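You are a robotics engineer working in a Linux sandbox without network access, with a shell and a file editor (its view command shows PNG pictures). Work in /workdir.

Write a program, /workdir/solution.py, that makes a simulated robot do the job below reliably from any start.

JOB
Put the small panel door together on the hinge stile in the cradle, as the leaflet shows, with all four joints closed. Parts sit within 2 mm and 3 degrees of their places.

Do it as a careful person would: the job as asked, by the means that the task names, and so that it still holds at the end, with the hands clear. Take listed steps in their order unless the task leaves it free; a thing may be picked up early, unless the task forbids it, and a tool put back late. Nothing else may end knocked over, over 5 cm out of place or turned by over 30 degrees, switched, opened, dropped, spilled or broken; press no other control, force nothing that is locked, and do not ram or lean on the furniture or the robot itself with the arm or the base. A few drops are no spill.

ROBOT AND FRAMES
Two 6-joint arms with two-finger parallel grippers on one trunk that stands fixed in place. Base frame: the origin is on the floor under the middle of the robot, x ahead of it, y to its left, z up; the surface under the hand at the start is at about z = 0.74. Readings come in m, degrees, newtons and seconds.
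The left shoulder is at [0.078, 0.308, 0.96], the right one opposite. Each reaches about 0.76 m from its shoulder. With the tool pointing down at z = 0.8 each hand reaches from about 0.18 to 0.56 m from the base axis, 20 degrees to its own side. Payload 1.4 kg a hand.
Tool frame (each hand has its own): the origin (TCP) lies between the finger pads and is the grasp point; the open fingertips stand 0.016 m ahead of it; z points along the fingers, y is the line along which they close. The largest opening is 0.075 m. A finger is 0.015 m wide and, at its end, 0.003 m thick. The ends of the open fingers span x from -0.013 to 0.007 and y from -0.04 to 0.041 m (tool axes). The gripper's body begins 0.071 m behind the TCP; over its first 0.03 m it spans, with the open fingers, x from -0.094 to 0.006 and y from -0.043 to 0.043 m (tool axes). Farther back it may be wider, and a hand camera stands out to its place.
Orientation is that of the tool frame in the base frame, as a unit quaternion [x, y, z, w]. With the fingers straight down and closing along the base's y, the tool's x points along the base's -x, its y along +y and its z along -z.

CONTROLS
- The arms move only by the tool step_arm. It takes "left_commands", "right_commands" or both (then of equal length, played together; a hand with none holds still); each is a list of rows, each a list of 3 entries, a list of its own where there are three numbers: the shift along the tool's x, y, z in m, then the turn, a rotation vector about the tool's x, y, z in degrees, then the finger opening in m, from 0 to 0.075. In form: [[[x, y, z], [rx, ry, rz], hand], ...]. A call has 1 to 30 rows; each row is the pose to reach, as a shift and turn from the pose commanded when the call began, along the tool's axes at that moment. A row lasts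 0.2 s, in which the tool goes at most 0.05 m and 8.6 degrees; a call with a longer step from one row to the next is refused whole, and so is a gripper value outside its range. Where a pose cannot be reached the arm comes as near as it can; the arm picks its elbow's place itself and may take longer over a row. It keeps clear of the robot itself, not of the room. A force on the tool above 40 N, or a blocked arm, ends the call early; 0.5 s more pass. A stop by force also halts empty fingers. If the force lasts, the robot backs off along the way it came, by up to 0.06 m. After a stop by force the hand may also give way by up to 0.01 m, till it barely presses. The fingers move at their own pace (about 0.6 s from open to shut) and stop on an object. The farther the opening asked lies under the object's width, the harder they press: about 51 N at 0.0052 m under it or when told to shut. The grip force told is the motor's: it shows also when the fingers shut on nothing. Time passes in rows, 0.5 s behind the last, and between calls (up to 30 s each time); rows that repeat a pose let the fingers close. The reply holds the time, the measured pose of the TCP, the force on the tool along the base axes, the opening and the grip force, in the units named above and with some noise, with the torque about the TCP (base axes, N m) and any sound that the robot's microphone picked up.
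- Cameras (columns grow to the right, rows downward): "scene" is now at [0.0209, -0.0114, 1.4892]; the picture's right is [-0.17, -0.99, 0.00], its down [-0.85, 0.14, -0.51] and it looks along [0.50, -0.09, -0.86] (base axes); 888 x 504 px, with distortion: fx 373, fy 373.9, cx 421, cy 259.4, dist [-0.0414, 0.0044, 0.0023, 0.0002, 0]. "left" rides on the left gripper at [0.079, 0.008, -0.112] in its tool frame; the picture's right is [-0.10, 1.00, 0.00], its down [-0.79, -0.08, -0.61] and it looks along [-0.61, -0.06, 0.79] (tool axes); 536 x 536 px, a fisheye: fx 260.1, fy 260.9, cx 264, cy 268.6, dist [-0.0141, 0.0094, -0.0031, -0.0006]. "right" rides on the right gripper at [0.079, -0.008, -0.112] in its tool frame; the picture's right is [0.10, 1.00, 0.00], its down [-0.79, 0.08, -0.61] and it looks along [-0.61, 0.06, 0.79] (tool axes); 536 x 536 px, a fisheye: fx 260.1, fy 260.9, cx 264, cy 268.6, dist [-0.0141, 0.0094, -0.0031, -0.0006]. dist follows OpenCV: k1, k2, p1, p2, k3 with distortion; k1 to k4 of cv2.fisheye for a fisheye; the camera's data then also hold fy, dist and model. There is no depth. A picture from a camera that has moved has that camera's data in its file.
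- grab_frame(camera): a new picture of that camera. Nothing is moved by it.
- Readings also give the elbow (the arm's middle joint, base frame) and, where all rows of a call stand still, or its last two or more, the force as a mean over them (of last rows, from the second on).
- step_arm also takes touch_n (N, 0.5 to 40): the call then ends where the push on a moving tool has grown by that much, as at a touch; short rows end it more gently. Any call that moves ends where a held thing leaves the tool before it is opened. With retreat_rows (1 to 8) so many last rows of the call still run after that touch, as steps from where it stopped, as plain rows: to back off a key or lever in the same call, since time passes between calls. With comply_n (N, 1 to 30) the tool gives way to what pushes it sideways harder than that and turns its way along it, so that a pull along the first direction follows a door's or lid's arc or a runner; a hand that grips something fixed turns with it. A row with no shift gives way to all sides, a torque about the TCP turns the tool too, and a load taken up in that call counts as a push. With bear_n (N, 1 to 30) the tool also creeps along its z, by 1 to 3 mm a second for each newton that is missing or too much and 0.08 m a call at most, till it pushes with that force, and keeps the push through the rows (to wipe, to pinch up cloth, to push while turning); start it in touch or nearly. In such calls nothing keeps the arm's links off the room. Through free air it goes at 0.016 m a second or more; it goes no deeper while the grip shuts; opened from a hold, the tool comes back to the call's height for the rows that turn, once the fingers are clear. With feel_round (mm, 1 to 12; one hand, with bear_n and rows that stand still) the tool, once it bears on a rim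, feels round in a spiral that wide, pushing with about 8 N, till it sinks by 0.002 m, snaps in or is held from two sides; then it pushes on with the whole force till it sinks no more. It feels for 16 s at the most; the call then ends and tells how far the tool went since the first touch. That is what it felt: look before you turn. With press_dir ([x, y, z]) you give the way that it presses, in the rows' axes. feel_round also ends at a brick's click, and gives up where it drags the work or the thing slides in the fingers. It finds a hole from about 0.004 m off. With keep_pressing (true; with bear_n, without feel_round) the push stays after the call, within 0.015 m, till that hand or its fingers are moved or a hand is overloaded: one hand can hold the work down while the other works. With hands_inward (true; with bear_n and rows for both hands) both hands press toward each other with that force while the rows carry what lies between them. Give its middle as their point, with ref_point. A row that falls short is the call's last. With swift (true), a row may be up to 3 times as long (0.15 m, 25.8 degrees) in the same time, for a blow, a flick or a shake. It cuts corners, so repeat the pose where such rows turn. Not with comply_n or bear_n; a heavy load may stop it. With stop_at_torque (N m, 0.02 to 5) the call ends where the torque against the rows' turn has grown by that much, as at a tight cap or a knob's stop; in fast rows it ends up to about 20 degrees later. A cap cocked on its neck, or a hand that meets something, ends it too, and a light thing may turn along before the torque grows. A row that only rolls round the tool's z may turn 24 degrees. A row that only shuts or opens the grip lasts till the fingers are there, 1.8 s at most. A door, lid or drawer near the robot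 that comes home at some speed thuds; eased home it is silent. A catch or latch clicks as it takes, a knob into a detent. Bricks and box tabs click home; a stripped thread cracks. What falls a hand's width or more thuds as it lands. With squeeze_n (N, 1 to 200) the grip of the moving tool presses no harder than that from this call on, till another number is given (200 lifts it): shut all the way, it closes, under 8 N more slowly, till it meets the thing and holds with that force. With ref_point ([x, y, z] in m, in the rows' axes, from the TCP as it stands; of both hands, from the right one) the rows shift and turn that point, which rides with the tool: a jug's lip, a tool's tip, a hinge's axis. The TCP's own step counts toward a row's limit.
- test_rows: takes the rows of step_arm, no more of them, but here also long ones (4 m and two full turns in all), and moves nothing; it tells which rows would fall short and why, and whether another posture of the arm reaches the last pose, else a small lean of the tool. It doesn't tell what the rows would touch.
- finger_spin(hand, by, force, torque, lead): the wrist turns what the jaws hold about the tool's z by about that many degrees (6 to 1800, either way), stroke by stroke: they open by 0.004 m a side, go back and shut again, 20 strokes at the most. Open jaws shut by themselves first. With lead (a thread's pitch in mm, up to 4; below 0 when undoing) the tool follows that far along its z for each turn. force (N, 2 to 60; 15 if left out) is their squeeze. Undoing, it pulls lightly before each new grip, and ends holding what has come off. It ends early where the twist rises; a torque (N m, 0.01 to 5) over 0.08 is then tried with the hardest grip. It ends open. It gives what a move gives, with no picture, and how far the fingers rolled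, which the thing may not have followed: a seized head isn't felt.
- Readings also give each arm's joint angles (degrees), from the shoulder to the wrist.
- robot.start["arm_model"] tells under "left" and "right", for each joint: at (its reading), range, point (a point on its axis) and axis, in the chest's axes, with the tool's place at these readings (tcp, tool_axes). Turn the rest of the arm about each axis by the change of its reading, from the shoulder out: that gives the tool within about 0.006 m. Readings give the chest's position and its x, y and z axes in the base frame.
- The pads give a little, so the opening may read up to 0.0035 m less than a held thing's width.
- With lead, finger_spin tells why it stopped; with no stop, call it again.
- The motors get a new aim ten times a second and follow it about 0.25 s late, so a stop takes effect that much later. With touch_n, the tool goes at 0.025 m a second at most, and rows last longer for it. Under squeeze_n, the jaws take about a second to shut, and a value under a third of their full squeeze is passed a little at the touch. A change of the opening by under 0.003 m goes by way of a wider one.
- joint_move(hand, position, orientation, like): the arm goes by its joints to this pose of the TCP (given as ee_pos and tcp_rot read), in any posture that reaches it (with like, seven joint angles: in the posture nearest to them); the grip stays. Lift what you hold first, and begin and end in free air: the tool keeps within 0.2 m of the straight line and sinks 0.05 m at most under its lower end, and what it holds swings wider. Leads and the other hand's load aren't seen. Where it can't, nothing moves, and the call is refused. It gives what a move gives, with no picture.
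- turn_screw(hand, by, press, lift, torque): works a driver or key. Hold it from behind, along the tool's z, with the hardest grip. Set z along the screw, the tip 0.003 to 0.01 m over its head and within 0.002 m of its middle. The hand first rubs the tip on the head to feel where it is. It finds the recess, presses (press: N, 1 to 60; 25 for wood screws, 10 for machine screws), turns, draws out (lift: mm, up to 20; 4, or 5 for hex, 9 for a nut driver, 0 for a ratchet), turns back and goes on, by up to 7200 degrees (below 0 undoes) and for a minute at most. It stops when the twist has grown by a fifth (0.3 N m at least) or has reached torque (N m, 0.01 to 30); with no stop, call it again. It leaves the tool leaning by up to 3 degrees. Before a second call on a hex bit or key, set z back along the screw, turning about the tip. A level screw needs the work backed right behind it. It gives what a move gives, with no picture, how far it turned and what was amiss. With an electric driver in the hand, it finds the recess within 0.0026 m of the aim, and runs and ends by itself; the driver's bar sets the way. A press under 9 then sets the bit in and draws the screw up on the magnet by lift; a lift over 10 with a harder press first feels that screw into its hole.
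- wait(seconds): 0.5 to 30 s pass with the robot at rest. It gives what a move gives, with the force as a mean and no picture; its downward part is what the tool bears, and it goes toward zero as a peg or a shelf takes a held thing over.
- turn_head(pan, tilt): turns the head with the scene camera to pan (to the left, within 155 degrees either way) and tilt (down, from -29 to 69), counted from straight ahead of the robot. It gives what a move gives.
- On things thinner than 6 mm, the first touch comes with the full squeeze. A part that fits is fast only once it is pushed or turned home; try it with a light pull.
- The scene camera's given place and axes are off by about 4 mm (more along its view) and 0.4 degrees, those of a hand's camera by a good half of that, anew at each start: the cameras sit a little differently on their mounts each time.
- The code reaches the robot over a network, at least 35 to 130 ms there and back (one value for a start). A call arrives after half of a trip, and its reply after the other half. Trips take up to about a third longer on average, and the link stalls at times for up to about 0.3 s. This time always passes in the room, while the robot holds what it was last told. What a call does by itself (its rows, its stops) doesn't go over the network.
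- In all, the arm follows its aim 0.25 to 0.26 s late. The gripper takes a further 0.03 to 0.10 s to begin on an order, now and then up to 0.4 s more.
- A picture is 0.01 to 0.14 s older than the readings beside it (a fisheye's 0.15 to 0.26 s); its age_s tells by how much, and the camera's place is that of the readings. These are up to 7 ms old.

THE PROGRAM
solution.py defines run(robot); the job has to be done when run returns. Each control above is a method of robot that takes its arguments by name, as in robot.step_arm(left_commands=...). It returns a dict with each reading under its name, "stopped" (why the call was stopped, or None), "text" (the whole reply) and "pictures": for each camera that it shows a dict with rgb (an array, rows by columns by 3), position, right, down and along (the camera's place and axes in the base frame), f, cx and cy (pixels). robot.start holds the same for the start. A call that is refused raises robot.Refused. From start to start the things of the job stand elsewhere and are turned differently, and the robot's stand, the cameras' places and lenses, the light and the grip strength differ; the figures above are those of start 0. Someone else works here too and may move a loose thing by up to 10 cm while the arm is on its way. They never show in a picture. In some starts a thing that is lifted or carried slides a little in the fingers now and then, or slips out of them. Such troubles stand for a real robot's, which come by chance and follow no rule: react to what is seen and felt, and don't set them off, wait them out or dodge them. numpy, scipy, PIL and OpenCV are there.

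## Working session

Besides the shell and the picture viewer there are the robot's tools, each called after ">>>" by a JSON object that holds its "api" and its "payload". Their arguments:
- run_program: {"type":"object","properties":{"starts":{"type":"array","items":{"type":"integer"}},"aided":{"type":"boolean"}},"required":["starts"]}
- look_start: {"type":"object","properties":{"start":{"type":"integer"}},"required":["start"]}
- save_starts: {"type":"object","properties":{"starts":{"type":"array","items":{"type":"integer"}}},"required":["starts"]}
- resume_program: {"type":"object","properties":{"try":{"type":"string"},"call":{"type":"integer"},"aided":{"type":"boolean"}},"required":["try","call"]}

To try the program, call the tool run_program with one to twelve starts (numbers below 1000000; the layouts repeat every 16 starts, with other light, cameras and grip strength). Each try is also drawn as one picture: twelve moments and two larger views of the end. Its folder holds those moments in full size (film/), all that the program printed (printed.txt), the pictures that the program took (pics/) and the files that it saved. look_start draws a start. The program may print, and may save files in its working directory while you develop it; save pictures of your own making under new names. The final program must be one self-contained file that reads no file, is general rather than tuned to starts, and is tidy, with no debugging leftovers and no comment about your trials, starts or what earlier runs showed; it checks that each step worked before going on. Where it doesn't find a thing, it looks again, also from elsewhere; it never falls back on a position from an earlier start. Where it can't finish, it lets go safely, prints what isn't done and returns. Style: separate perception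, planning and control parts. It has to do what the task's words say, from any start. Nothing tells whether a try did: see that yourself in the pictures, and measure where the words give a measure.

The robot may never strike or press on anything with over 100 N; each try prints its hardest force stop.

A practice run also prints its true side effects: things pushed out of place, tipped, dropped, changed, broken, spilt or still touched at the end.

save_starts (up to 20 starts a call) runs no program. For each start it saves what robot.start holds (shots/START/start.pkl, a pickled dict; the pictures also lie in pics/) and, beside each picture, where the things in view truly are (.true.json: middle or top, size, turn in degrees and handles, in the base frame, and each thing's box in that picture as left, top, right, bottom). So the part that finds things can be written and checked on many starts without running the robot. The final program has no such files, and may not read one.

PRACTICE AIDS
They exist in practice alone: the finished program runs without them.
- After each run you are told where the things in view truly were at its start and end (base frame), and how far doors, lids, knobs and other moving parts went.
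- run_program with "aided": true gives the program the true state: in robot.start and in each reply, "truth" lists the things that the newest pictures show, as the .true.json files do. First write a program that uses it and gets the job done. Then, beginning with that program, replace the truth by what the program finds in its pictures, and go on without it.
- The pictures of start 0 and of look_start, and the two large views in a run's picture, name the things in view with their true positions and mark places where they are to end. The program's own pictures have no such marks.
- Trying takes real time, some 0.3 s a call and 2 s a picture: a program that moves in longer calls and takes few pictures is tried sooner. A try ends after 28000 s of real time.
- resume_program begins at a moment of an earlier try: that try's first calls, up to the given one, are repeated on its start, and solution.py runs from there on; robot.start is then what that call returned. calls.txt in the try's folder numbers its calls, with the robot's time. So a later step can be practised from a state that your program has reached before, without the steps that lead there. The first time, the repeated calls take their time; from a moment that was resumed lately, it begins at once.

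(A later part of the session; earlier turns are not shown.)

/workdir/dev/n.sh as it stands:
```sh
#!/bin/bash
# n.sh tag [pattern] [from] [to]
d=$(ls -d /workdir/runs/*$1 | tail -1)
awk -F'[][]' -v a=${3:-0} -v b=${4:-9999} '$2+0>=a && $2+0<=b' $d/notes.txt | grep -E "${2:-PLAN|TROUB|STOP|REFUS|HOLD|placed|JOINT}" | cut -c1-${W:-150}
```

```bash
cd /workdir/dev; for s in 275 282; do echo == $s; grep -B7 -A3 -m1 TROUBLE ../runs/041_start$s/notes.txt | cut -c1-150; grep PLAN ../runs/041_start$s/notes.txt | cut -c1-120| head -4; done; sed -n '/def fit(/,/def press/p' p8z_hands.py | grep -v '#D$'
```

```text
== 275
[130]   station [0. 0.]
[132]   confirms rail 2 0.46 265 0.83
[132] look ['l'] ['[ 0.1 -0.1  0.9 -0.3 -0.2 -0.2]'] ce:0.56/149 pt:0.56/118 pl:0.45/28 r1:0.66/67 r2:0.46/265
[132]     feet [ -1.4 -13.9   4.   -1.4 -13.9   4. ] tilt [-0.5 -0.2 -0.9] F [-0.4 -0.5 -0.5] est-true [-20.    7.4   2.5] tilt 90
[136] look ['l'] ['[-0.1 -0.1  0.2 -0.1 -0.3 -0.1]'] ce:0.45/95 pt:0.48/99 pl:0.43/36 r1:0.69/65 r2:0.42/195
[136]   confirms rail 2 0.42 195 0.62
[136] placed [ 2.7 -0.5  0.   2.7 -0.5  0. ] est-true [-32.2  11.8   0.5] tilt 90
[136] TROUBLE the rail 2 is not where it was put
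[142] stock panel rest:1.00 panel:1.00 stile:1.00 rail rest:1.00 rail 1:1.00 rail 2:0.73
[145] look ['l'] ['[ 0.6  2.   0.5  0.1  0.  -0. ]'] ce:0.45/205 pt:0.64/43 pl:0.42/72 se:0.78/28 r1:0.32/9 r2:0.35/178
[149] look ['r'] ['[-0.9  2.1 -0.   0.1 -0.3  0.2]'] ce:0.54/315 pt:0.72/7 rt:0.75/69 r1:0.42/52 r2:0.43/195
[42] PLAN rail 1 -0.8 take l w45/63 at[  0  11 -14] tilt15; fit l x0.1 z[ 0 10 -3] short 0
[108] PLAN rail 2 -1.4 take l w19/47 at[ 0  0 19] tilt67; lay [ 0.4 -0.1]
[152] PLAN rail 2 -0.1 take r w19/47 at[  0   0 -33] tilt15; fit r x-0.1 z[-10   0  -3] short 0
[210] PLAN panel -2.7 take r w6/34 at[-4  0 16] tilt30; lay [ 0.5 -0.3]
== 282
[23] look ['l'] ['[ 0.4 -0.2 -0.   0.1  0.4  0.2]'] ce:0.56/330 pt:0.60/28 pl:0.52/55 se:0.70/13 rt:0.81/122 r1:0.38/75 r2:0.30/53
[26] look ['l'] ['[-0.1  0.5  0.6 -0.   0.3 -0.1]'] ce:0.62/285 pt:0.57/54 pl:0.54/64 se:0.72/44 rt:0.78/62 r1:0.66/83 r2:0.40/63
[29] look ['l'] ['[ 0.7  2.2 -0.7  0.1  0.4  0. ]'] ce:0.50/197 pt:0.67/18 pl:0.32/42 se:0.54/36 r1:0.00/268
[29]   confirms rail 1 0.0 268 0.31
[32] look ['l'] ['[ 1.  -0.2  0.3 -0.1  0.1  0.1]'] ce:0.65/259 pt:0.48/24 pl:0.46/46 se:0.69/33 r1:0.00/146 r2:0.58/5
[36] look ['r'] ['[-0.1  0.1  1.4  0.2  0.1  0.1]'] ce:0.56/236 pt:0.58/40 pl:0.50/18 se:0.73/47 rt:0.72/64 r1:0.00/82 r2:0.33/43
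[36] discover rail 1 None
[36] TROUBLE the rail 1 was lost from sight
[42] stock panel rest:1.00 panel:1.00 stile:1.00 rail rest:1.00 rail 2:0.96
[42] discover rail 1 ([0.96, 0.67, 58.0, 1.71], array([ 376.6, -117. ,  749.4]), array([ 0., 10., -0.]))
[45] look ['r'] ['[-0.1 -0.   0.2  0.3 -0.3  0. ]'] ce:0.63/579 pt:0.60/29 pl:0.46/11 rt:0.77/71 r2:0.02/98
[59] PLAN rail 2 -1.0 drag l by [-45.  45.  15.] tilt 32 w0.055
[86] PLAN rail 2 -1.5 drag l by [-15.  15.  15.] tilt 32 w0.055
[106] PLAN rail 2 -1.4 drag l by [ 0. 15. 15.] tilt 32 w0.055
[119] PLAN rail 2 -1.2 take l w45/73 at[ 0 13 -3] tilt22; fit l x-0.1 z[ 0  9 -4] short 0
    def fit(self, part, side, seat, goal, short, opening):
        """Lowers the held part into a seat, station by station, lets go short of it by so much and backs away."""
        arm, sight = self.arms[side], self.sight
        self.purpose = side, goal @ inv(arm.load.T)
        hand = (goal @ inv(arm.load.T) @ pose(None, -0.1 * UP))[:3, 3]
        far_first = 1 if seat.entered or np.argmax(np.linalg.norm(seat.feet - hand, axis=1)) == 0 else -1

        def station_at(heights):
            return np.outer(np.maximum(heights[::far_first], short), UP)

        def tool_at(offsets):
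            return seat.pose(goal, offsets) @ inv(arm.load.T)

        def measure():
            fit = sight.look(eyes)
            for body in sight.bodies:
                if body.anchor and sight.misses(body, fit):
                    body.doubtful = True
                    raise Trouble(f'the {body.name} is no longer in its place')
            if arm.load.doubtful:
                self.check_load(arm, eyes)
            offsets = seat.offsets(arm.held.T)
            return offsets

        def line_up(offsets):
            for _ in range(4):
                arm.glide(tool_at(offsets))
                if np.abs(measure() - offsets)[:, :2].max() < 0.9 * MM:
                    break

        def feel_for_way(station, now, attempt):
            """Rubs the feet that are stuck to and fro under a light push, across the seat or along it."""
            stuck, across = now - station[:, 2] > 3 * MM, attempt % 2 == 0
            resting, push = np.outer(np.maximum(station[:, 2], now - 1.5 * MM), UP), 1.5 + 0.3 * attempt
            sideways, spot = (EY if across else EX) * seat.snug, (seat.feet + np.outer(now, UP))[stuck].mean(0)
            swing, sway = np.outer(stuck | (not across), sideways) * (2.5 + 0.4 * attempt) * MM, np.sin(np.linspace(0, 4 * np.pi, 21))
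            way = arm.calibration.joints(np.array([tool_at(resting + s * swing) for s in sway]))
            way += np.outer(sway, arm.effort(min(0.12 * attempt, 0.45) * push * seat.axes @ sideways, spot))
            arm.tremble(way, 2, arm.effort(-push * UP, spot))

        def lower(station):
            """Returns whether the part got down to the station without straying from the seat."""
            for attempt in range(7):
                arm.tremble(arm.line(tool_at(station - 2 * MM * UP * (not seat.snug)), 2.5 * MM), 6)
                offsets = measure()
                now, astray = offsets[:, 2], np.abs(offsets[:, :2]).max() * seat.snug
                if (now - station[:, 2]).max() < (3 if len(eyes) == 2 and attempt < 5 else 5.5 if attempt or not seat.snug else 3) * MM:
                    return astray < 9 * MM
                if astray > (9 if attempt < 2 else 4.5) * MM or attempt == 6:
                    return False
                if attempt % 3 == 2 and seat.snug:
                    arm.tremble(arm.line(tool_at(np.outer(now + 4 * MM, UP))), 8)
                    measure()
                feel_for_way(station, now, attempt)

        hover = station_at(seat.heights[0])
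        if not seat.entered:
            rises = (0.002, 0.007, 0.012, 0.018, 0.025, 0.035)
            approach = max(rises, key=lambda rise: min(arm.calibration.room(raised(tool_at(hover), rise)), 2) + rise)
            self.go(arm, raised(tool_at(hover), approach))
        eyes = [arm] + (self._watcher(arm, seat) if seat.snug else [])
        arm.load.cov = spread(3, 3)
        measure()
        if seat.snug and arm.load.groove < -1:
            raise Trouble(f'the groove of the {part.name} faces the wrong way')
        for _ in range(3):
            if seat.snug and not seat.entered:
                line_up(hover)
                short = self._letting_go_height(arm, seat, goal, short)
            stations = [station_at(heights) for heights in seat.heights]
            if all(lower(station) for station, above in zip(stations[1:], stations) if (station != above).any()):
                break
            if not seat.entered and seat.holds(arm.held.T, seat.guided):
                short = seat.offsets(arm.held.T)[:, 2].max()
                break
            arm.tremble(arm.line(raised(arm.tool, (hover - seat.offsets(arm.held.T))[:, 2].max()), 3 * MM), 4)
            measure()
        else:
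            arm.load.groove = min(arm.load.groove, 0.5)
            raise Trouble(f'the {part.name} does not go in')
        part.groove = arm.load.groove
        part.T, part.cov = goal, spread([0.6, 0.6, 0.6 + 0.2 * short / MM], 0.4) if seat.snug else spread([2, 2, 0.3], [0.3, 0.3, 2])
        sight.bodies.append(part)
        self._let_go(arm, opening)
        arm.settle([arm.aim - arm.bias], tries=1)
        seen = sight.confirms(part, sight.look(eyes, [part]))
        if not seen:
            part.doubtful = True
            raise Trouble(f'the {part.name} is not where it was put')
        part.anchor = (spread([1, 1, 0.6], [1, 1, 0.7], goal), goal) if seat.snug and seat.holds(part.T) else None

    def press(self, side, T, force):
```

>>> {"api": "resume_program", "payload": {"try": "033_start263", "call": 45, "aided": true}}

```text
start 263: the program ran to its end; ended at 823 s after 316 calls; force stops 0; side effects: none; picture: runs/042_start263/film.png
truly, at the start (base frame, m): door rail middle [0.382, 0.115, 0.749], turned 53.0 degrees; door rail middle [0.661, 0.22, 0.749], turned 169.0 degrees; plywood panel middle [0.453, -0.293, 0.81], turned -24.0 degrees; plain stile middle [0.421, -0.367, 0.78], turned -24.0 degrees; hinge stile middle [0.5, -0.06, 0.774], turned -90.0 degrees; panel rest middle [0.437, -0.33, 0.755], turned -24.0 degrees; rail rest middle [0.49, 0.23, 0.755], turned -90.0 degrees
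truly, at the end (base frame, m): door rail middle [0.5, 0.057, 0.852], turned -90.0 degrees; door rail middle [0.5, -0.178, 0.852], turned 90.0 degrees; plywood panel middle [0.5, -0.061, 0.851], turned -90.0 degrees; plain stile middle [0.5, -0.061, 0.929], turned 90.0 degrees; panel rest middle [0.437, -0.329, 0.755], turned -24.0 degrees
The door is together and its joints are closed.
calls 316 cpu 50
```

>>> {"api": "resume_program", "payload": {"try": "031_start185", "call": 45, "aided": true}}

```text
start 185: the program ran to its end; ended at 897 s after 349 calls; force stops 0; side effects: none; picture: runs/043_start185/film.png
truly, at the start (base frame, m): door rail middle [0.732, 0.352, 0.749], turned -160.0 degrees; door rail middle [0.445, 0.149, 0.749], turned 15.0 degrees; plywood panel middle [0.466, -0.186, 0.81], turned 5.0 degrees; plain stile middle [0.473, -0.266, 0.78], turned 5.0 degrees; rail rest middle [0.473, 0.313, 0.755], turned -78.0 degrees; panel rest middle [0.47, -0.226, 0.755], turned 5.0 degrees; hinge stile middle [0.55, 0.04, 0.774], turned -90.0 degrees
truly, at the end (base frame, m): door rail middle [0.55, 0.157, 0.852], turned -90.0 degrees; door rail middle [0.55, -0.078, 0.852], turned 90.0 degrees; plywood panel middle [0.55, 0.038, 0.851], turned -90.0 degrees; plain stile middle [0.55, 0.039, 0.929], turned 90.0 degrees; rail rest middle [0.473, 0.313, 0.755], turned -78.0 degrees; panel rest middle [0.469, -0.226, 0.755], turned 4.0 degrees
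The door is together and its joints are closed.
calls 349 cpu 55
```

>>> {"api": "run_program", "payload": {"starts": [288,289,290,291,292,293,294,295,296,297,298,299], "aided": true}}

```text
start 288: the program ran to its end; ended at 771 s after 338 calls; force stops 0; side effects: none; picture: runs/044_start288/film.png
truly, at the start (base frame, m): door rail middle [0.655, 0.076, 0.749], turned 155.0 degrees; door rail middle [0.364, 0.401, 0.749], turned 28.0 degrees; plywood panel middle [0.542, -0.384, 0.81], turned -14.0 degrees; plain stile middle [0.523, -0.462, 0.78], turned -14.0 degrees; hinge stile middle [0.5, -0.11, 0.774], turned -90.0 degrees; rail rest middle [0.471, 0.221, 0.755], turned -114.0 degrees; panel rest middle [0.533, -0.423, 0.755], turned -14.0 degrees
truly, at the end (base frame, m): door rail middle [0.5, 0.007, 0.852], turned -90.0 degrees; door rail middle [0.5, -0.228, 0.852], turned 90.0 degrees; plywood panel middle [0.5, -0.111, 0.851], turned 90.0 degrees; plain stile middle [0.5, -0.111, 0.929], turned 90.0 degrees; panel rest middle [0.533, -0.423, 0.755], turned -14.0 degrees; rail rest middle [0.471, 0.221, 0.755], turned -114.0 degrees
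Setback: the rail 2 is not where it was.
The door is together and its joints are closed.
calls 338 cpu 65

start 289: the program ran to its end; ended at 741 s after 323 calls; force stops 0; side effects: none; picture: runs/044_start289/film.png
truly, at the start (base frame, m): door rail middle [0.545, 0.22, 0.782], turned -16.0 degrees; door rail middle [0.438, 0.007, 0.749], turned -20.0 degrees; plywood panel middle [0.544, -0.199, 0.81], turned -6.0 degrees; plain stile middle [0.535, -0.278, 0.78], turned -6.0 degrees; panel rest middle [0.54, -0.238, 0.755], turned -6.0 degrees; hinge stile middle [0.55, 0.039, 0.774], turned -90.0 degrees; rail rest middle [0.54, 0.33, 0.755], turned -90.0 degrees
truly, at the end (base frame, m): door rail middle [0.55, 0.157, 0.852], turned -90.0 degrees; door rail middle [0.55, -0.078, 0.852], turned 90.0 degrees; plywood panel middle [0.55, 0.039, 0.851], turned 90.0 degrees; plain stile middle [0.55, 0.04, 0.929], turned 90.0 degrees; rail rest middle [0.54, 0.33, 0.755], turned -90.0 degrees
Setback: the rail 1 is not where it was.
The door is together and its joints are closed.
calls 323 cpu 60

start 290: the program ran to its end; ended at 630 s after 294 calls; force stops 0; side effects: none; picture: runs/044_start290/film.png
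truly, at the start (base frame, m): door rail middle [0.385, -0.033, 0.749], turned -155.0 degrees; door rail middle [0.383, 0.143, 0.749], turned 64.0 degrees; plywood panel middle [0.507, -0.312, 0.81], turned -5.0 degrees; plain stile middle [0.5, -0.392, 0.78], turned -5.0 degrees; rail rest middle [0.49, 0.23, 0.755], turned -90.0 degrees; panel rest middle [0.504, -0.352, 0.755], turned -5.0 degrees
truly, at the end (base frame, m): door rail middle [0.5, 0.057, 0.852], turned -90.0 degrees; door rail middle [0.5, -0.178, 0.852], turned 90.0 degrees; plywood panel middle [0.5, -0.061, 0.851], turned 90.0 degrees; plain stile middle [0.5, -0.061, 0.929], turned 90.0 degrees; panel rest middle [0.504, -0.352, 0.755], turned -5.0 degrees
The door is together and its joints are closed.
calls 294 cpu 59

start 291: the program ran to its end; ended at 921 s after 403 calls; force stops 0; side effects: none; picture: runs/044_start291/film.png
truly, at the start (base frame, m): door rail middle [0.444, 0.265, 0.749], turned 42.0 degrees; door rail middle [0.618, 0.142, 0.817], turned 143.0 degrees; plywood panel middle [0.482, -0.287, 0.81], turned 7.0 degrees; plain stile middle [0.493, -0.366, 0.78], turned 7.0 degrees; hinge stile middle [0.55, -0.01, 0.774], turned -90.0 degrees; panel rest middle [0.488, -0.326, 0.755], turned 7.0 degrees; rail rest middle [0.577, 0.269, 0.755], turned -91.0 degrees
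truly, at the end (base frame, m): door rail middle [0.55, -0.127, 0.852], turned 90.0 degrees; door rail middle [0.55, 0.108, 0.852], turned -90.0 degrees; plywood panel middle [0.55, -0.01, 0.851], turned 90.0 degrees; plain stile middle [0.55, -0.01, 0.929], turned 90.0 degrees; panel rest middle [0.487, -0.326, 0.755], turned 7.0 degrees
Setback: the panel is not where it was put.
The door is together and its joints are closed.
calls 403 cpu 82

start 292: the program ran to its end; ended at 2888 s after 965 calls; force stops 0; side effects: none; picture: runs/044_start292/film.png
truly, at the start (base frame, m): door rail middle [0.68, -0.057, 0.749], turned -164.0 degrees; door rail middle [0.556, 0.144, 0.749], turned -101.0 degrees; plywood panel middle [0.516, -0.326, 0.81], turned -14.0 degrees; plain stile middle [0.496, -0.403, 0.78], turned -14.0 degrees; rail rest middle [0.54, 0.23, 0.755], turned -90.0 degrees; panel rest middle [0.506, -0.364, 0.755], turned -14.0 degrees
truly, at the end (base frame, m): door rail middle [0.616, -0.247, 0.749], turned 118.0 degrees; door rail middle [0.556, 0.144, 0.749], turned -101.0 degrees; plywood panel middle [0.516, -0.326, 0.81], turned -14.0 degrees; plain stile middle [0.496, -0.403, 0.78], turned -14.0 degrees; panel rest middle [0.506, -0.364, 0.755], turned -14.0 degrees
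Setback: the rail 1 is not where it was.
Setback: the rail 1 is not where it was.
Setback: the rail 1 is not where it was.
Setback: the rail 1 is not where it was.
Setback: the rail 1 is not where it was.
The door is not finished; not in place: rail 1, rail 2, panel, stile.
calls 965 cpu 311

start 293: the program ran to its end; ended at 675 s after 316 calls; force stops 0; side effects: none; picture: runs/044_start293/film.png
truly, at the start (base frame, m): door rail middle [0.48, 0.299, 0.749], turned 85.0 degrees; door rail middle [0.34, 0.187, 0.749], turned 173.0 degrees; plywood panel middle [0.585, -0.18, 0.81], turned -10.0 degrees; plain stile middle [0.571, -0.259, 0.78], turned -10.0 degrees; hinge stile middle [0.5, 0.09, 0.774], turned -90.0 degrees; rail rest middle [0.49, 0.38, 0.755], turned -90.0 degrees; panel rest middle [0.578, -0.219, 0.755], turned -10.0 degrees
truly, at the end (base frame, m): door rail middle [0.5, -0.028, 0.852], turned 90.0 degrees; door rail middle [0.5, 0.207, 0.852], turned -90.0 degrees; plywood panel middle [0.5, 0.088, 0.851], turned 90.0 degrees; plain stile middle [0.5, 0.089, 0.929], turned 90.0 degrees; rail rest middle [0.49, 0.38, 0.755], turned -90.0 degrees
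The door is together and its joints are closed.
calls 316 cpu 66

start 294: the program ran to its end; ended at 805 s after 381 calls; force stops 0; side effects: none; picture: runs/044_start294/film.png
truly, at the start (base frame, m): door rail middle [0.528, 0.238, 0.749], turned -75.0 degrees; door rail middle [0.507, 0.254, 0.77], turned 9.0 degrees; plywood panel middle [0.492, -0.222, 0.81], turned 5.0 degrees; plain stile middle [0.498, -0.302, 0.78], turned 5.0 degrees; panel rest middle [0.495, -0.262, 0.755], turned 5.0 degrees; rail rest middle [0.55, 0.38, 0.755], turned -81.0 degrees
truly, at the end (base frame, m): door rail middle [0.55, 0.157, 0.852], turned -90.0 degrees; door rail middle [0.55, -0.078, 0.852], turned 90.0 degrees; plywood panel middle [0.55, 0.04, 0.851], turned 90.0 degrees; plain stile middle [0.55, 0.04, 0.929], turned 90.0 degrees; panel rest middle [0.495, -0.262, 0.755], turned 5.0 degrees; rail rest middle [0.55, 0.38, 0.755], turned -82.0 degrees
Setback: the rail 1 is not where it was.
The door is together and its joints are closed.
calls 381 cpu 70

start 295: the program ran to its end; ended at 731 s after 332 calls; force stops 0; side effects: none; picture: runs/044_start295/film.png
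truly, at the start (base frame, m): door rail middle [0.382, 0.115, 0.749], turned 53.0 degrees; door rail middle [0.661, 0.22, 0.749], turned 169.0 degrees; plywood panel middle [0.453, -0.293, 0.81], turned -24.0 degrees; plain stile middle [0.421, -0.367, 0.78], turned -24.0 degrees; panel rest middle [0.437, -0.33, 0.755], turned -24.0 degrees; rail rest middle [0.49, 0.23, 0.755], turned -90.0 degrees
truly, at the end (base frame, m): door rail middle [0.5, 0.058, 0.852], turned -90.0 degrees; door rail middle [0.5, -0.177, 0.852], turned 90.0 degrees; plywood panel middle [0.5, -0.059, 0.851], turned 90.0 degrees; plain stile middle [0.5, -0.059, 0.929], turned 90.0 degrees; panel rest middle [0.437, -0.33, 0.755], turned -24.0 degrees
The door is together and its joints are closed.
calls 332 cpu 72

start 296: the program ran to its end; ended at 1484 s after 644 calls; force stops 0; side effects: none; picture: runs/044_start296/film.png
truly, at the start (base frame, m): door rail middle [0.581, 0.143, 0.749], turned -140.0 degrees; door rail middle [0.57, 0.166, 0.768], turned -43.0 degrees; plywood panel middle [0.465, -0.202, 0.81], turned -74.0 degrees; plain stile middle [0.388, -0.224, 0.78], turned -74.0 degrees; panel rest middle [0.427, -0.213, 0.755], turned -74.0 degrees
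truly, at the end (base frame, m): door rail middle [0.712, 0.076, 0.852], turned -135.0 degrees; door rail middle [0.546, -0.09, 0.852], turned 45.0 degrees; plywood panel middle [0.629, -0.007, 0.851], turned 45.0 degrees; plain stile middle [0.629, -0.007, 0.929], turned 45.0 degrees; brass door pull middle [-0.011, -0.633, 0.754], turned -40.0 degrees; panel rest middle [0.426, -0.213, 0.755], turned -74.0 degrees; cardboard tray left inner wall middle [-0.097, -0.733, 0.741], turned to 0.0 degrees (shut 90.0, open 0.0)
truly, parts that move: cardboard tray left inner wall turns from 90 (shut) to 0 (open) degrees: 0 at the start, 0 to 0 on the way, 0 at the end
Setback: the rail 2 is not where it was.
Setback: the right arm cannot reach.
Setback: the panel is not where it was.
The door is together and its joints are closed.
calls 644 cpu 142

start 297: the program ran to its end; ended at 679 s after 307 calls; force stops 0; side effects: none; picture: runs/044_start297/film.png
truly, at the start (base frame, m): door rail middle [0.732, 0.352, 0.749], turned -160.0 degrees; door rail middle [0.445, 0.149, 0.749], turned 15.0 degrees; plywood panel middle [0.466, -0.186, 0.81], turned 5.0 degrees; plain stile middle [0.473, -0.266, 0.78], turned 5.0 degrees; rail rest middle [0.473, 0.313, 0.755], turned -78.0 degrees; hinge stile middle [0.55, 0.04, 0.774], turned -90.0 degrees; panel rest middle [0.47, -0.226, 0.755], turned 5.0 degrees
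truly, at the end (base frame, m): door rail middle [0.55, -0.077, 0.852], turned 90.0 degrees; door rail middle [0.55, 0.158, 0.852], turned -90.0 degrees; plywood panel middle [0.55, 0.041, 0.851], turned -90.0 degrees; plain stile middle [0.55, 0.04, 0.929], turned 90.0 degrees; rail rest middle [0.473, 0.313, 0.755], turned -78.0 degrees; panel rest middle [0.47, -0.227, 0.755], turned 5.0 degrees
The door is together and its joints are closed.
calls 307 cpu 59

start 298: the program ran to its end; ended at 1329 s after 553 calls; force stops 0; side effects: none; picture: runs/044_start298/film.png
truly, at the start (base frame, m): door rail middle [0.604, 0.14, 0.762], turned 67.0 degrees; door rail middle [0.373, -0.05, 0.749], turned -128.0 degrees; plywood panel middle [0.522, -0.281, 0.81], turned -22.0 degrees; plain stile middle [0.492, -0.355, 0.78], turned -22.0 degrees; hinge stile middle [0.5, -0.01, 0.774], turned -90.0 degrees; rail rest middle [0.534, 0.3, 0.755], turned -87.0 degrees; panel rest middle [0.507, -0.318, 0.755], turned -22.0 degrees
truly, at the end (base frame, m): door rail middle [0.5, -0.128, 0.852], turned 90.0 degrees; door rail middle [0.5, 0.107, 0.852], turned -90.0 degrees; plywood panel middle [0.5, -0.01, 0.851], turned 90.0 degrees; plain stile middle [0.5, -0.011, 0.929], turned 90.0 degrees; panel rest middle [0.507, -0.318, 0.755], turned -22.0 degrees
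Setback: the rail 2 is not where it was.
Setback: the rail 2 is not where it was.
Setback: the rail 2 is not where it was.
The door is together and its joints are closed.
calls 553 cpu 136

start 299: the program ran to its end; ended at 774 s after 345 calls; force stops 0; side effects: none; picture: runs/044_start299/film.png
truly, at the start (base frame, m): door rail middle [0.489, 0.401, 0.749], turned -175.0 degrees; door rail middle [0.534, 0.157, 0.749], turned -78.0 degrees; plywood panel middle [0.473, -0.267, 0.81], turned -15.0 degrees; plain stile middle [0.452, -0.344, 0.78], turned -15.0 degrees; panel rest middle [0.463, -0.305, 0.755], turned -15.0 degrees; rail rest middle [0.498, 0.268, 0.755], turned -93.0 degrees
truly, at the end (base frame, m): door rail middle [0.55, 0.057, 0.852], turned -90.0 degrees; door rail middle [0.55, -0.178, 0.852], turned 90.0 degrees; plywood panel middle [0.549, -0.061, 0.851], turned -90.0 degrees; plain stile middle [0.549, -0.061, 0.929], turned 90.0 degrees; panel rest middle [0.463, -0.303, 0.755], turned -16.0 degrees; rail rest middle [0.498, 0.268, 0.755], turned -93.0 degrees
Setback: the rail 2 is not where it was.
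The door is together and its joints are closed.
calls 345 cpu 75
```

```bash
cd /workdir/dev; ls; W=170 ./n.sh 044_start292 'PLAN|TROUBLE' | head -120
```

```text
bak
build.sh
col.py
d_log.py
d_show.py
dbgflat.py
doortest.py
dv.py
e.py
e1.py
e10.py
e11.py
e12.py
e13.py
e14.py
e2.py
e3.py
e4.py
e5.py
e6.py
e7.py
e8.py
e9.py
ed.py
edge.py
findtest.py
fits.py
flatmap.py
flattest.py
geo.py
heldtest.py
kin0.py
layouts.pkl
lean.py
lgtest.py
mklay.py
mont.py
n.sh
outtest.py
ov.py
p1_geo.py
p2_parts.py
p3_robot.py
p4_vision.py
p5_calib.py
p6_survey.py
p6z_sight.py
p7_plan.py
p7z_steps.py
p8_control.py
p8z_hands.py
p9_job.py
pics.py
plantest.py
probe.py
q2.py
q3.py
q4.py
q5.py
replay.py
rp2.py
rp3.py
rp4.py
short.py
slidetest.py
slips.py
sliptest.py
stiletest.py
surveytest.py
t.py
t2.py
trk.py
tuglog.py
tugtest.py
v.py
vis0.py
why.py
x_tug.py
[50] PLAN rail 1 -3.9 drag r by [-30.  75.  -0.] tilt 43 w0
[55] TROUBLE the rail 1 is not where it was
[77] PLAN rail 1 -4.1 drag r by [ -45. -120.  -60.] tilt 43 w0.055
[97] PLAN rail 1 -3.2 drag r by [ 15. -60.  30.] tilt 43 w0.055
[118] PLAN rail 1 -3.8 drag r by [30. 15. 30.] tilt 43 w0.055
[140] PLAN rail 1 -3.7 drag r by [15. 75. 60.] tilt 43 w0.055
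[153] TROUBLE the rail 1 is not where it was
[172] PLAN rail 1 -3.5 drag r by [30. 75. 60.] tilt 43 w0.055
[184] TROUBLE the rail 1 is not where it was
[203] PLAN rail 1 -3.3 drag r by [-15.  45. -60.] tilt 43 w0.055
[225] PLAN rail 1 -3.7 drag r by [  0. -15.  60.] tilt 43 w0.055
[240] PLAN rail 1 -4.2 drag r by [-45. -75. -75.] tilt 43 w0.055
[252] TROUBLE the rail 1 is not where it was
[265] PLAN rail 1 -3.9 drag r by [ -0. -60.  30.] tilt 32 w0.055
[278] PLAN rail 1 -3.9 drag r by [-0. -0. 15.] tilt 39 w0.055
[292] PLAN rail 1 -3.9 drag r by [ 0. -0. 15.] tilt 32 w0.055
[306] PLAN rail 1 -3.9 drag r by [ 0. -0. 15.] tilt 43 w0.055
[318] PLAN rail 1 -3.9 drag r by [ 0. -0. 15.] tilt 39 w0.055
[332] PLAN rail 1 -3.9 drag r by [15. 30. 30.] tilt 39 w0.055
[345] PLAN rail 1 -4.2 drag r by [-15.  30. -30.] tilt 39 w0.055
[359] PLAN rail 1 -3.3 drag r by [ -0. -15.  -0.] tilt 39 w0.055
[372] PLAN rail 1 -3.3 drag r by [ -0. -15.  -0.] tilt 39 w0.055
[387] PLAN rail 1 -4.2 drag r by [15. -0. 15.] tilt 39 w0.055
[400] PLAN rail 1 -4.0 drag r by [-30.  15. -45.] tilt 43 w0.055
[413] PLAN rail 1 -3.8 drag r by [-30.  -0. -45.] tilt 43 w0.055
[427] PLAN rail 1 -3.3 drag r by [-15. -30.  30.] tilt 43 w0.055
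[439] PLAN rail 1 -3.9 drag r by [ -0.  30. -30.] tilt 43 w0.055
[452] PLAN rail 1 -4.1 drag r by [ -0.   0. -45.] tilt 32 w0.055
[465] PLAN rail 1 -3.8 drag r by [ 15. -30.  30.] tilt 32 w0.055
[478] PLAN rail 1 -3.9 drag r by [15. 30. 30.] tilt 39 w0.055
[493] PLAN rail 1 -3.9 drag r by [-30.  15. -45.] tilt 32 w0.055
[506] PLAN rail 1 -3.8 drag r by [ -0. -30.  30.] tilt 32 w0.055
[519] PLAN rail 1 -3.9 drag r by [ 0. 15. 30.] tilt 32 w0.055
[532] PLAN rail 1 -3.9 drag r by [30. 15. 30.] tilt 39 w0.055
[545] PLAN rail 1 -4.1 drag r by [-45.  30. -45.] tilt 43 w0.055
[558] PLAN rail 1 -4.0 drag r by [ 15. -15.  45.] tilt 32 w0.055
[572] PLAN rail 1 -3.9 drag r by [30. 15. 45.] tilt 39 w0.055
[586] PLAN rail 1 -3.9 drag r by [-45.  15. -45.] tilt 43 w0.055
[599] PLAN rail 1 -3.4 drag r by [ -0. -30.  30.] tilt 32 w0.055
[612] PLAN rail 1 -3.9 drag r by [ 15.  -0. -15.] tilt 39 w0.055
[624] PLAN rail 1 -4.0 drag r by [15. 15. 45.] tilt 32 w0.055
[638] PLAN rail 1 -4.0 drag r by [ 15. -15.  45.] tilt 32 w0.055
[651] PLAN rail 1 -4.0 drag r by [-30.  45. -15.] tilt 32 w0.055
[665] PLAN rail 1 -3.9 drag r by [30. 75. 75.] tilt 39 w0.055
[678] TROUBLE the rail 1 is not where it was
[690] PLAN rail 1 -4.1 drag r by [  0. -60.   0.] tilt 43 w0.055
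[710] PLAN rail 1 -3.2 drag r by [  0. -15.  -0.] tilt 32 w0
[727] PLAN rail 1 -3.9 drag r by [  0.  15. -45.] tilt 39 w0.055
[740] PLAN rail 1 -4.0 drag r by [  0.   0. -30.] tilt 32 w0.055
[754] PLAN rail 1 -4.2 drag r by [-15.  -0. -15.] tilt 32 w0.055
[766] PLAN rail 1 -3.8 drag r by [  0. -15. -45.] tilt 39 w0.055
[779] PLAN rail 1 -4.1 drag r by [-15. -15. -45.] tilt 32 w0.055
[792] PLAN rail 1 -3.7 drag r by [ 45. -15.  60.] tilt 32 w0.055
[806] PLAN rail 1 -4.3 drag r by [  0. -15.  15.] tilt 43 w0.055
[821] PLAN rail 1 -3.5 drag r by [  0. -15.  45.] tilt 32 w0.055
[835] PLAN rail 1 -4.1 drag r by [-15.  30. -15.] tilt 32 w0.055
[849] PLAN rail 1 -4.1 drag r by [-15.  15. -30.] tilt 43 w0.055
[862] PLAN rail 1 -4.2 drag r by [  0.  -0. -30.] tilt 43 w0.055
[875] PLAN rail 1 -4.2 drag r by [  0.   0. -30.] tilt 39 w0.055
[888] PLAN rail 1 -4.2 drag r by [ 15.   0. -15.] tilt 43 w0.055
[901] PLAN rail 1 -4.4 drag r by [  0. -15. -15.] tilt 39 w0.055
[913] PLAN rail 1 -3.8 drag r by [-30. -15. -45.] tilt 32 w0.055
[925] PLAN rail 1 -3.8 drag r by [  0. -15. -30.] tilt 32 w0.055
[938] PLAN rail 1 -3.9 drag r by [15.  0.  0.] tilt 20 w0.055
[952] PLAN rail 1 -4.1 drag r by [-15. -15. -30.] tilt 32 w0.055
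```

```bash
cd /workdir/dev; cat p9_job.py
```

```text
# ======================================================================================================
# The job
# ======================================================================================================

class Job:
    """Decides what to do next from what is seen, until the door is together."""

    HEAD_POSES = [(0, 56), (25, 52), (-25, 52), (0, 66), (0, 42)]
    ROUNDS, SETBACKS = 60, 20
    CLOSED, SURE = 1.3 * MM, 3.0

    def __init__(self, robot):
        self.robot, self.arms = robot, {side: Arm(robot, side) for side in SIDES}
        self.sight = Sight(robot, self.arms)
        self.hands, self.head, self.retries = Hands(self.arms, self.sight), None, 0
        self.failures = Trouble, robot.Refused, ValueError  # A fit or a plan with nothing to go on ends in a ValueError.
        globals()['JOB'] = self  #D

    def survey(self):
        """Finds all things, from the head if it can, else with the hands' cameras."""
        sight, free = self.sight, [arm for arm in self.arms.values() if not arm.load]
        for arm in free:
            self.hands.park(arm)
        for head in self.HEAD_POSES:
            if head != self.head:
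                self.robot.turn_head(pan=head[0], tilt=head[1])
                self.head = head
            sight.take_stock([sight.overview()])
            if not sight.missing():
                return
        if sight.named('cradle') and len(free) == 2:
            for spot in itertools.product((0.62, 0.4), (0, 0.25, -0.25), [TABLE_Z]):
                area = spot + np.array(list(itertools.product((-0.1, 0.1), (-0.1, 0.1), [0])))
                with contextlib.suppress(Trouble):
                    sight.take_stock(self.hands.peek(free, area, lambda eyes: 4 * directions(eyes - spot)[:, 2], (0.25, 0.35), room=0.08).views)
                if not sight.missing():
                    return
        raise Trouble(f'cannot find the {" and the ".join(sight.missing())}')

    def calibrate(self, arm):
        """Looks at the cradle from three sides to learn how the arm differs from its readings."""
        cradle, s = self.sight.named('cradle'), SIDES[arm.side]
        for direction in ([-1, 0.5 * s, 2.5], [-0.3, 1.2 * s, 1], [-1, -0.1 * s, 0.6]):
            self.hands.peek([arm], cradle.corners, lambda eyes: 4 * directions(eyes - cradle.T[:3, 3]) @ unit(direction), (0.2, 0.33))

    def find_anew(self, part):
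        """Looks at the spot from two sides and finds the part's pose afresh."""
        middle, views = part.T[:3, 3], [self.sight.scene]
        for side in (1, -1):
            slant = unit(UP + 0.8 * side * unit(np.cross(UP, part.T[:3, part.shape.bounds[1].argmax()]) + 1e-3 * EX))
            fit = self.hands.peek(self.arms.values(), part.corners, lambda eyes: 4 * directions(eyes - middle) @ slant, (0.17, 0.26), room=0.03)
            views = fit.views + views
        found = self.sight.discover(part.name, views, (middle, 0.12))
        if found is None:
            raise Trouble(f'the {part.name} was lost from sight')
        found.doubtful = False
        return found

    def find_groove(self, part):
        """Looks at a part's narrow faces until it is clear which is grooved. Returns whether it lies as it was thought to."""
        for face in (1, -1) * (part.shape in GROOVE_AXES):
            normal, middle = face * part.groove_frame[:3, 0], apply(part.groove_frame, 0.0235 * face * EX)
            if normal[2] > -0.5 and abs(part.groove) < self.SURE:
                targets = apply(part.groove_frame, [(0.0235 * face, 0, z) for z in np.linspace(-0.05, 0.05, 9)])
                fit = self.hands.peek(self.arms.values(), targets, lambda eyes: 0.9 * (eyes - middle) @ normal / ((eyes - middle) ** 2).sum(1),
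                                      (0.11, 0.2), [part])
                if not self.sight.confirms(part, fit):
                    return False
        return True

    def inspect(self, part):
        """Looks closely at a loose part until its stance and its grooved side are clear."""
        try:
            if part.doubtful or not self.find_groove(part):
                part = self.find_anew(part)
                self.find_groove(part)
        except Trouble:
            self.sight.forget(part.name)
            raise
        part.face_groove()
        if part.shape is not PANEL: note('groove', part.name, round(part.groove, 1), 'true', true_groove(self, part))  #D

    def next_task(self):
        """The parts that may go in next, their seats, and the later parts that are in the door too early, topmost first."""
        cradle, task, above = self.sight.named('cradle').T, ([], [], {}), {}
        for shape, ends in ((STILE, (0,)), (PANEL, (0,)), (RAIL, (-1, 1))):
            loose, seats, entered = [body for body in self.sight.bodies + self.sight.loads() if body.shape is shape], [], {}
            for seat in (Seat.in_door(shape, cradle, end) for end in ends):
                part = next((part for part in loose if part in self.sight.bodies and seat.holds(part.T, seat.top - 8 * MM)), None)
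                if part:
                    loose.remove(part)
                    entered[part] = seat
                else:
                    seats.append(seat)
            proud = [part for part, seat in entered.items() if shape is not STILE and not seat.holds(part.T)]
            if proud and not above and not self.sight.loads():
                task = proud[:1], [entered[proud[0]].rest_of_way(proud[0].T)], {}
            elif seats:
                task = loose, seats, above
            above = {**above, **entered}
        return task

    def calibrations(self):
        for arm in self.arms.values():
            arm.calibration.correct()
        return {side: arm.calibration for side, arm in self.arms.items()}

    def planner(self, part, seats):
        holder = next(((arm.side, Grip(inv(arm.load.T), arm.girth, 0)) for arm in self.arms.values() if arm.load), None)
        return Planner(self.calibrations(), self.sight.bench, self.sight.besides(part), part, seats, holder, self.hands.mishaps)

    def close_joints(self):
        """Measures how high each end of the plain stile stands over its place, and presses it home where it is proud."""
        stile, cradle = self.sight.named('stile'), self.sight.named('cradle')
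        seat, middle = Seat.in_door(STILE, cradle.T), apply(cradle.T, 0.06 * UP)
        targets, front = apply(cradle.T, list(itertools.product((-0.14, 0.14), [-0.01], (-0.02, 0.15)))), unit(0.35 * UP - cradle.T[:3, 1])
        for force in (8, 12, 16, 20, 0):
            stile.cov = spread([8, 4, 12], [4, 7, 3], cradle.T) if stile.doubtful else spread([1.5, 1.5, 3], 1.2)
            fit = self.hands.peek(self.arms.values(), targets, lambda eyes: 5 * directions(eyes - middle) @ front, (0.18, 0.26), [stile])
            heights = seat.offsets(stile.T)[:, 2]
            note('JOINTS', heights / MM, fit.support(stile), tru(self.hands, stile))  #D
            stile.doubtful = not self.sight.confirms(stile, fit)
            if stile.doubtful or not seat.holds(stile.T, seat.top - 8 * MM):
                raise Trouble('the stile is not seen in its place on top of the door')
            if heights.max() < self.CLOSED:
                return
            if force:
                spot = apply(stile.T @ inv(seat.nearest(stile.T)) @ seat.home, [0.09 * (2 * heights.argmax() - 1), 0, 0.0225])
                self.hands.press(*pressing(self.calibrations(), self.sight.bench, self.sight.bodies, spot), force)
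        raise Trouble(f'a joint is still open by {heights.max() / MM:.1f} mm')

    def put_down(self, part, rise=RISE):
        steps = self.planner(part, []).put_down(rise)
        if not steps:
            raise Trouble(f'there is no place to put the {part.name} down')
        self.hands.follow(part, steps)

    def advance(self):
        """Brings one part to its place, or a step nearer to it. Returns whether the door is together."""
        self.survey()
        for arm in reversed(self.arms.values()):
            if len(arm.calibration.postures) < 2 and not self.sight.loads():
                self.calibrate(arm)
        for part in self.sight.bodies + [arm.load for arm in self.arms.values() if arm.load]:
            part.face_groove()
        held = next(iter(self.sight.loads()), None)
        parts, seats, in_the_way = self.next_task()
        if parts and not held and not seats[0].entered:
            for part in parts:
                self.inspect(part)
            parts, seats, in_the_way = self.next_task()
        if not parts and not held:
            self.close_joints()
            return True
        if held:
            self.retries += 1
            wanted = self.retries % 3 and not in_the_way and any(part.name == held.name for part in parts)
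            steps = wanted and self.planner(held, seats).plan().steps
            note('HOLDING', held.name, bool(steps))  #D
            self.hands.follow(held, steps) if steps else self.put_down(held)
            return False
        self.retries = 0
        for part, seat in in_the_way.items():
            note('TAKING OUT', part.name)  #D
            self.put_down(part, seat.top + 5 * MM)
            return False
        parts = [part for part in parts if not lies_under(part, self.sight.besides(part))] or parts
        plans = [(self.planner(part, seats).plan(), part) for part in parts]
        plans = [(plan, part) for plan, part in plans if plan.steps]
        if not plans:
            parts[0].doubtful = True
            raise Trouble(f'found no way to bring the {parts[0].name} to its place')
        plan, part = min(plans, key=lambda option: option[0].merit)
        note('PLAN', part.name, say(plan, part, self.sight.named('cradle').T))  #D
        self.hands.follow(part, plan.steps)
        checkpoint(self, f'done{_calls()}')  #D
        return False

    def recover(self):
        """Gets the hands clear after a step went wrong."""
        for arm in sorted(self.arms.values(), key=lambda arm: bool(arm.load)):
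            arm.synchronise()
            with contextlib.suppress(*self.failures):
                self.hands.withdraw(arm)
                if arm.load:
                    self.hands.look_over(arm)

    def attempt(self):
        """Works on until the door is together or too much has gone wrong. Returns whether it is together."""
        setbacks = 0
        for _ in range(self.ROUNDS):
            try:
                if self.advance():
                    return True
            except self.failures as trouble:
                note('TROUBLE', trouble)  #D
                print(f'Setback: {trouble}.')
                self.recover()
                setbacks += 1
                if setbacks > 7: return False  #D
                if setbacks > self.SETBACKS:
                    break
        return False

    def retire(self):
        """Leaves whatever is still in a hand on the bench, and takes the hands away."""
        for load in self.sight.loads():
            try:
                self.put_down(load)
            except self.failures:
                self.recover()
        for arm in self.arms.values():
            with contextlib.suppress(*self.failures):
                if arm.load:
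                    self.hands.set_down_here(arm)
                self.hands.park(arm)

    def left_undone(self):
        if not self.sight.named('cradle'):
            return 'the cradle was not found, so nothing is fitted'
        seats = [Seat.in_door(shape, self.sight.named('cradle').T, end) for shape, end in ((RAIL, -1), (RAIL, 1), (PANEL, 0), (STILE, 0))]
        loose = [name for name in ('rail 1', 'rail 2', 'panel', 'stile')
                 if not (part := self.sight.named(name)) or not any(seat.holds(part.T) for seat in seats)]
        return f'not in place: {", ".join(loose)}' if loose else 'the joints were not seen to be closed'

    def work(self):
        for arm in self.arms.values():
            arm.synchronise()
            with contextlib.suppress(*self.failures):
                arm.play([PARKED])
        done = self.attempt()
        self.retire()
        print('The door is together and its joints are closed.' if done else f'The door is not finished; {self.left_undone()}.')


def run(robot):
    Job(robot).work()
```

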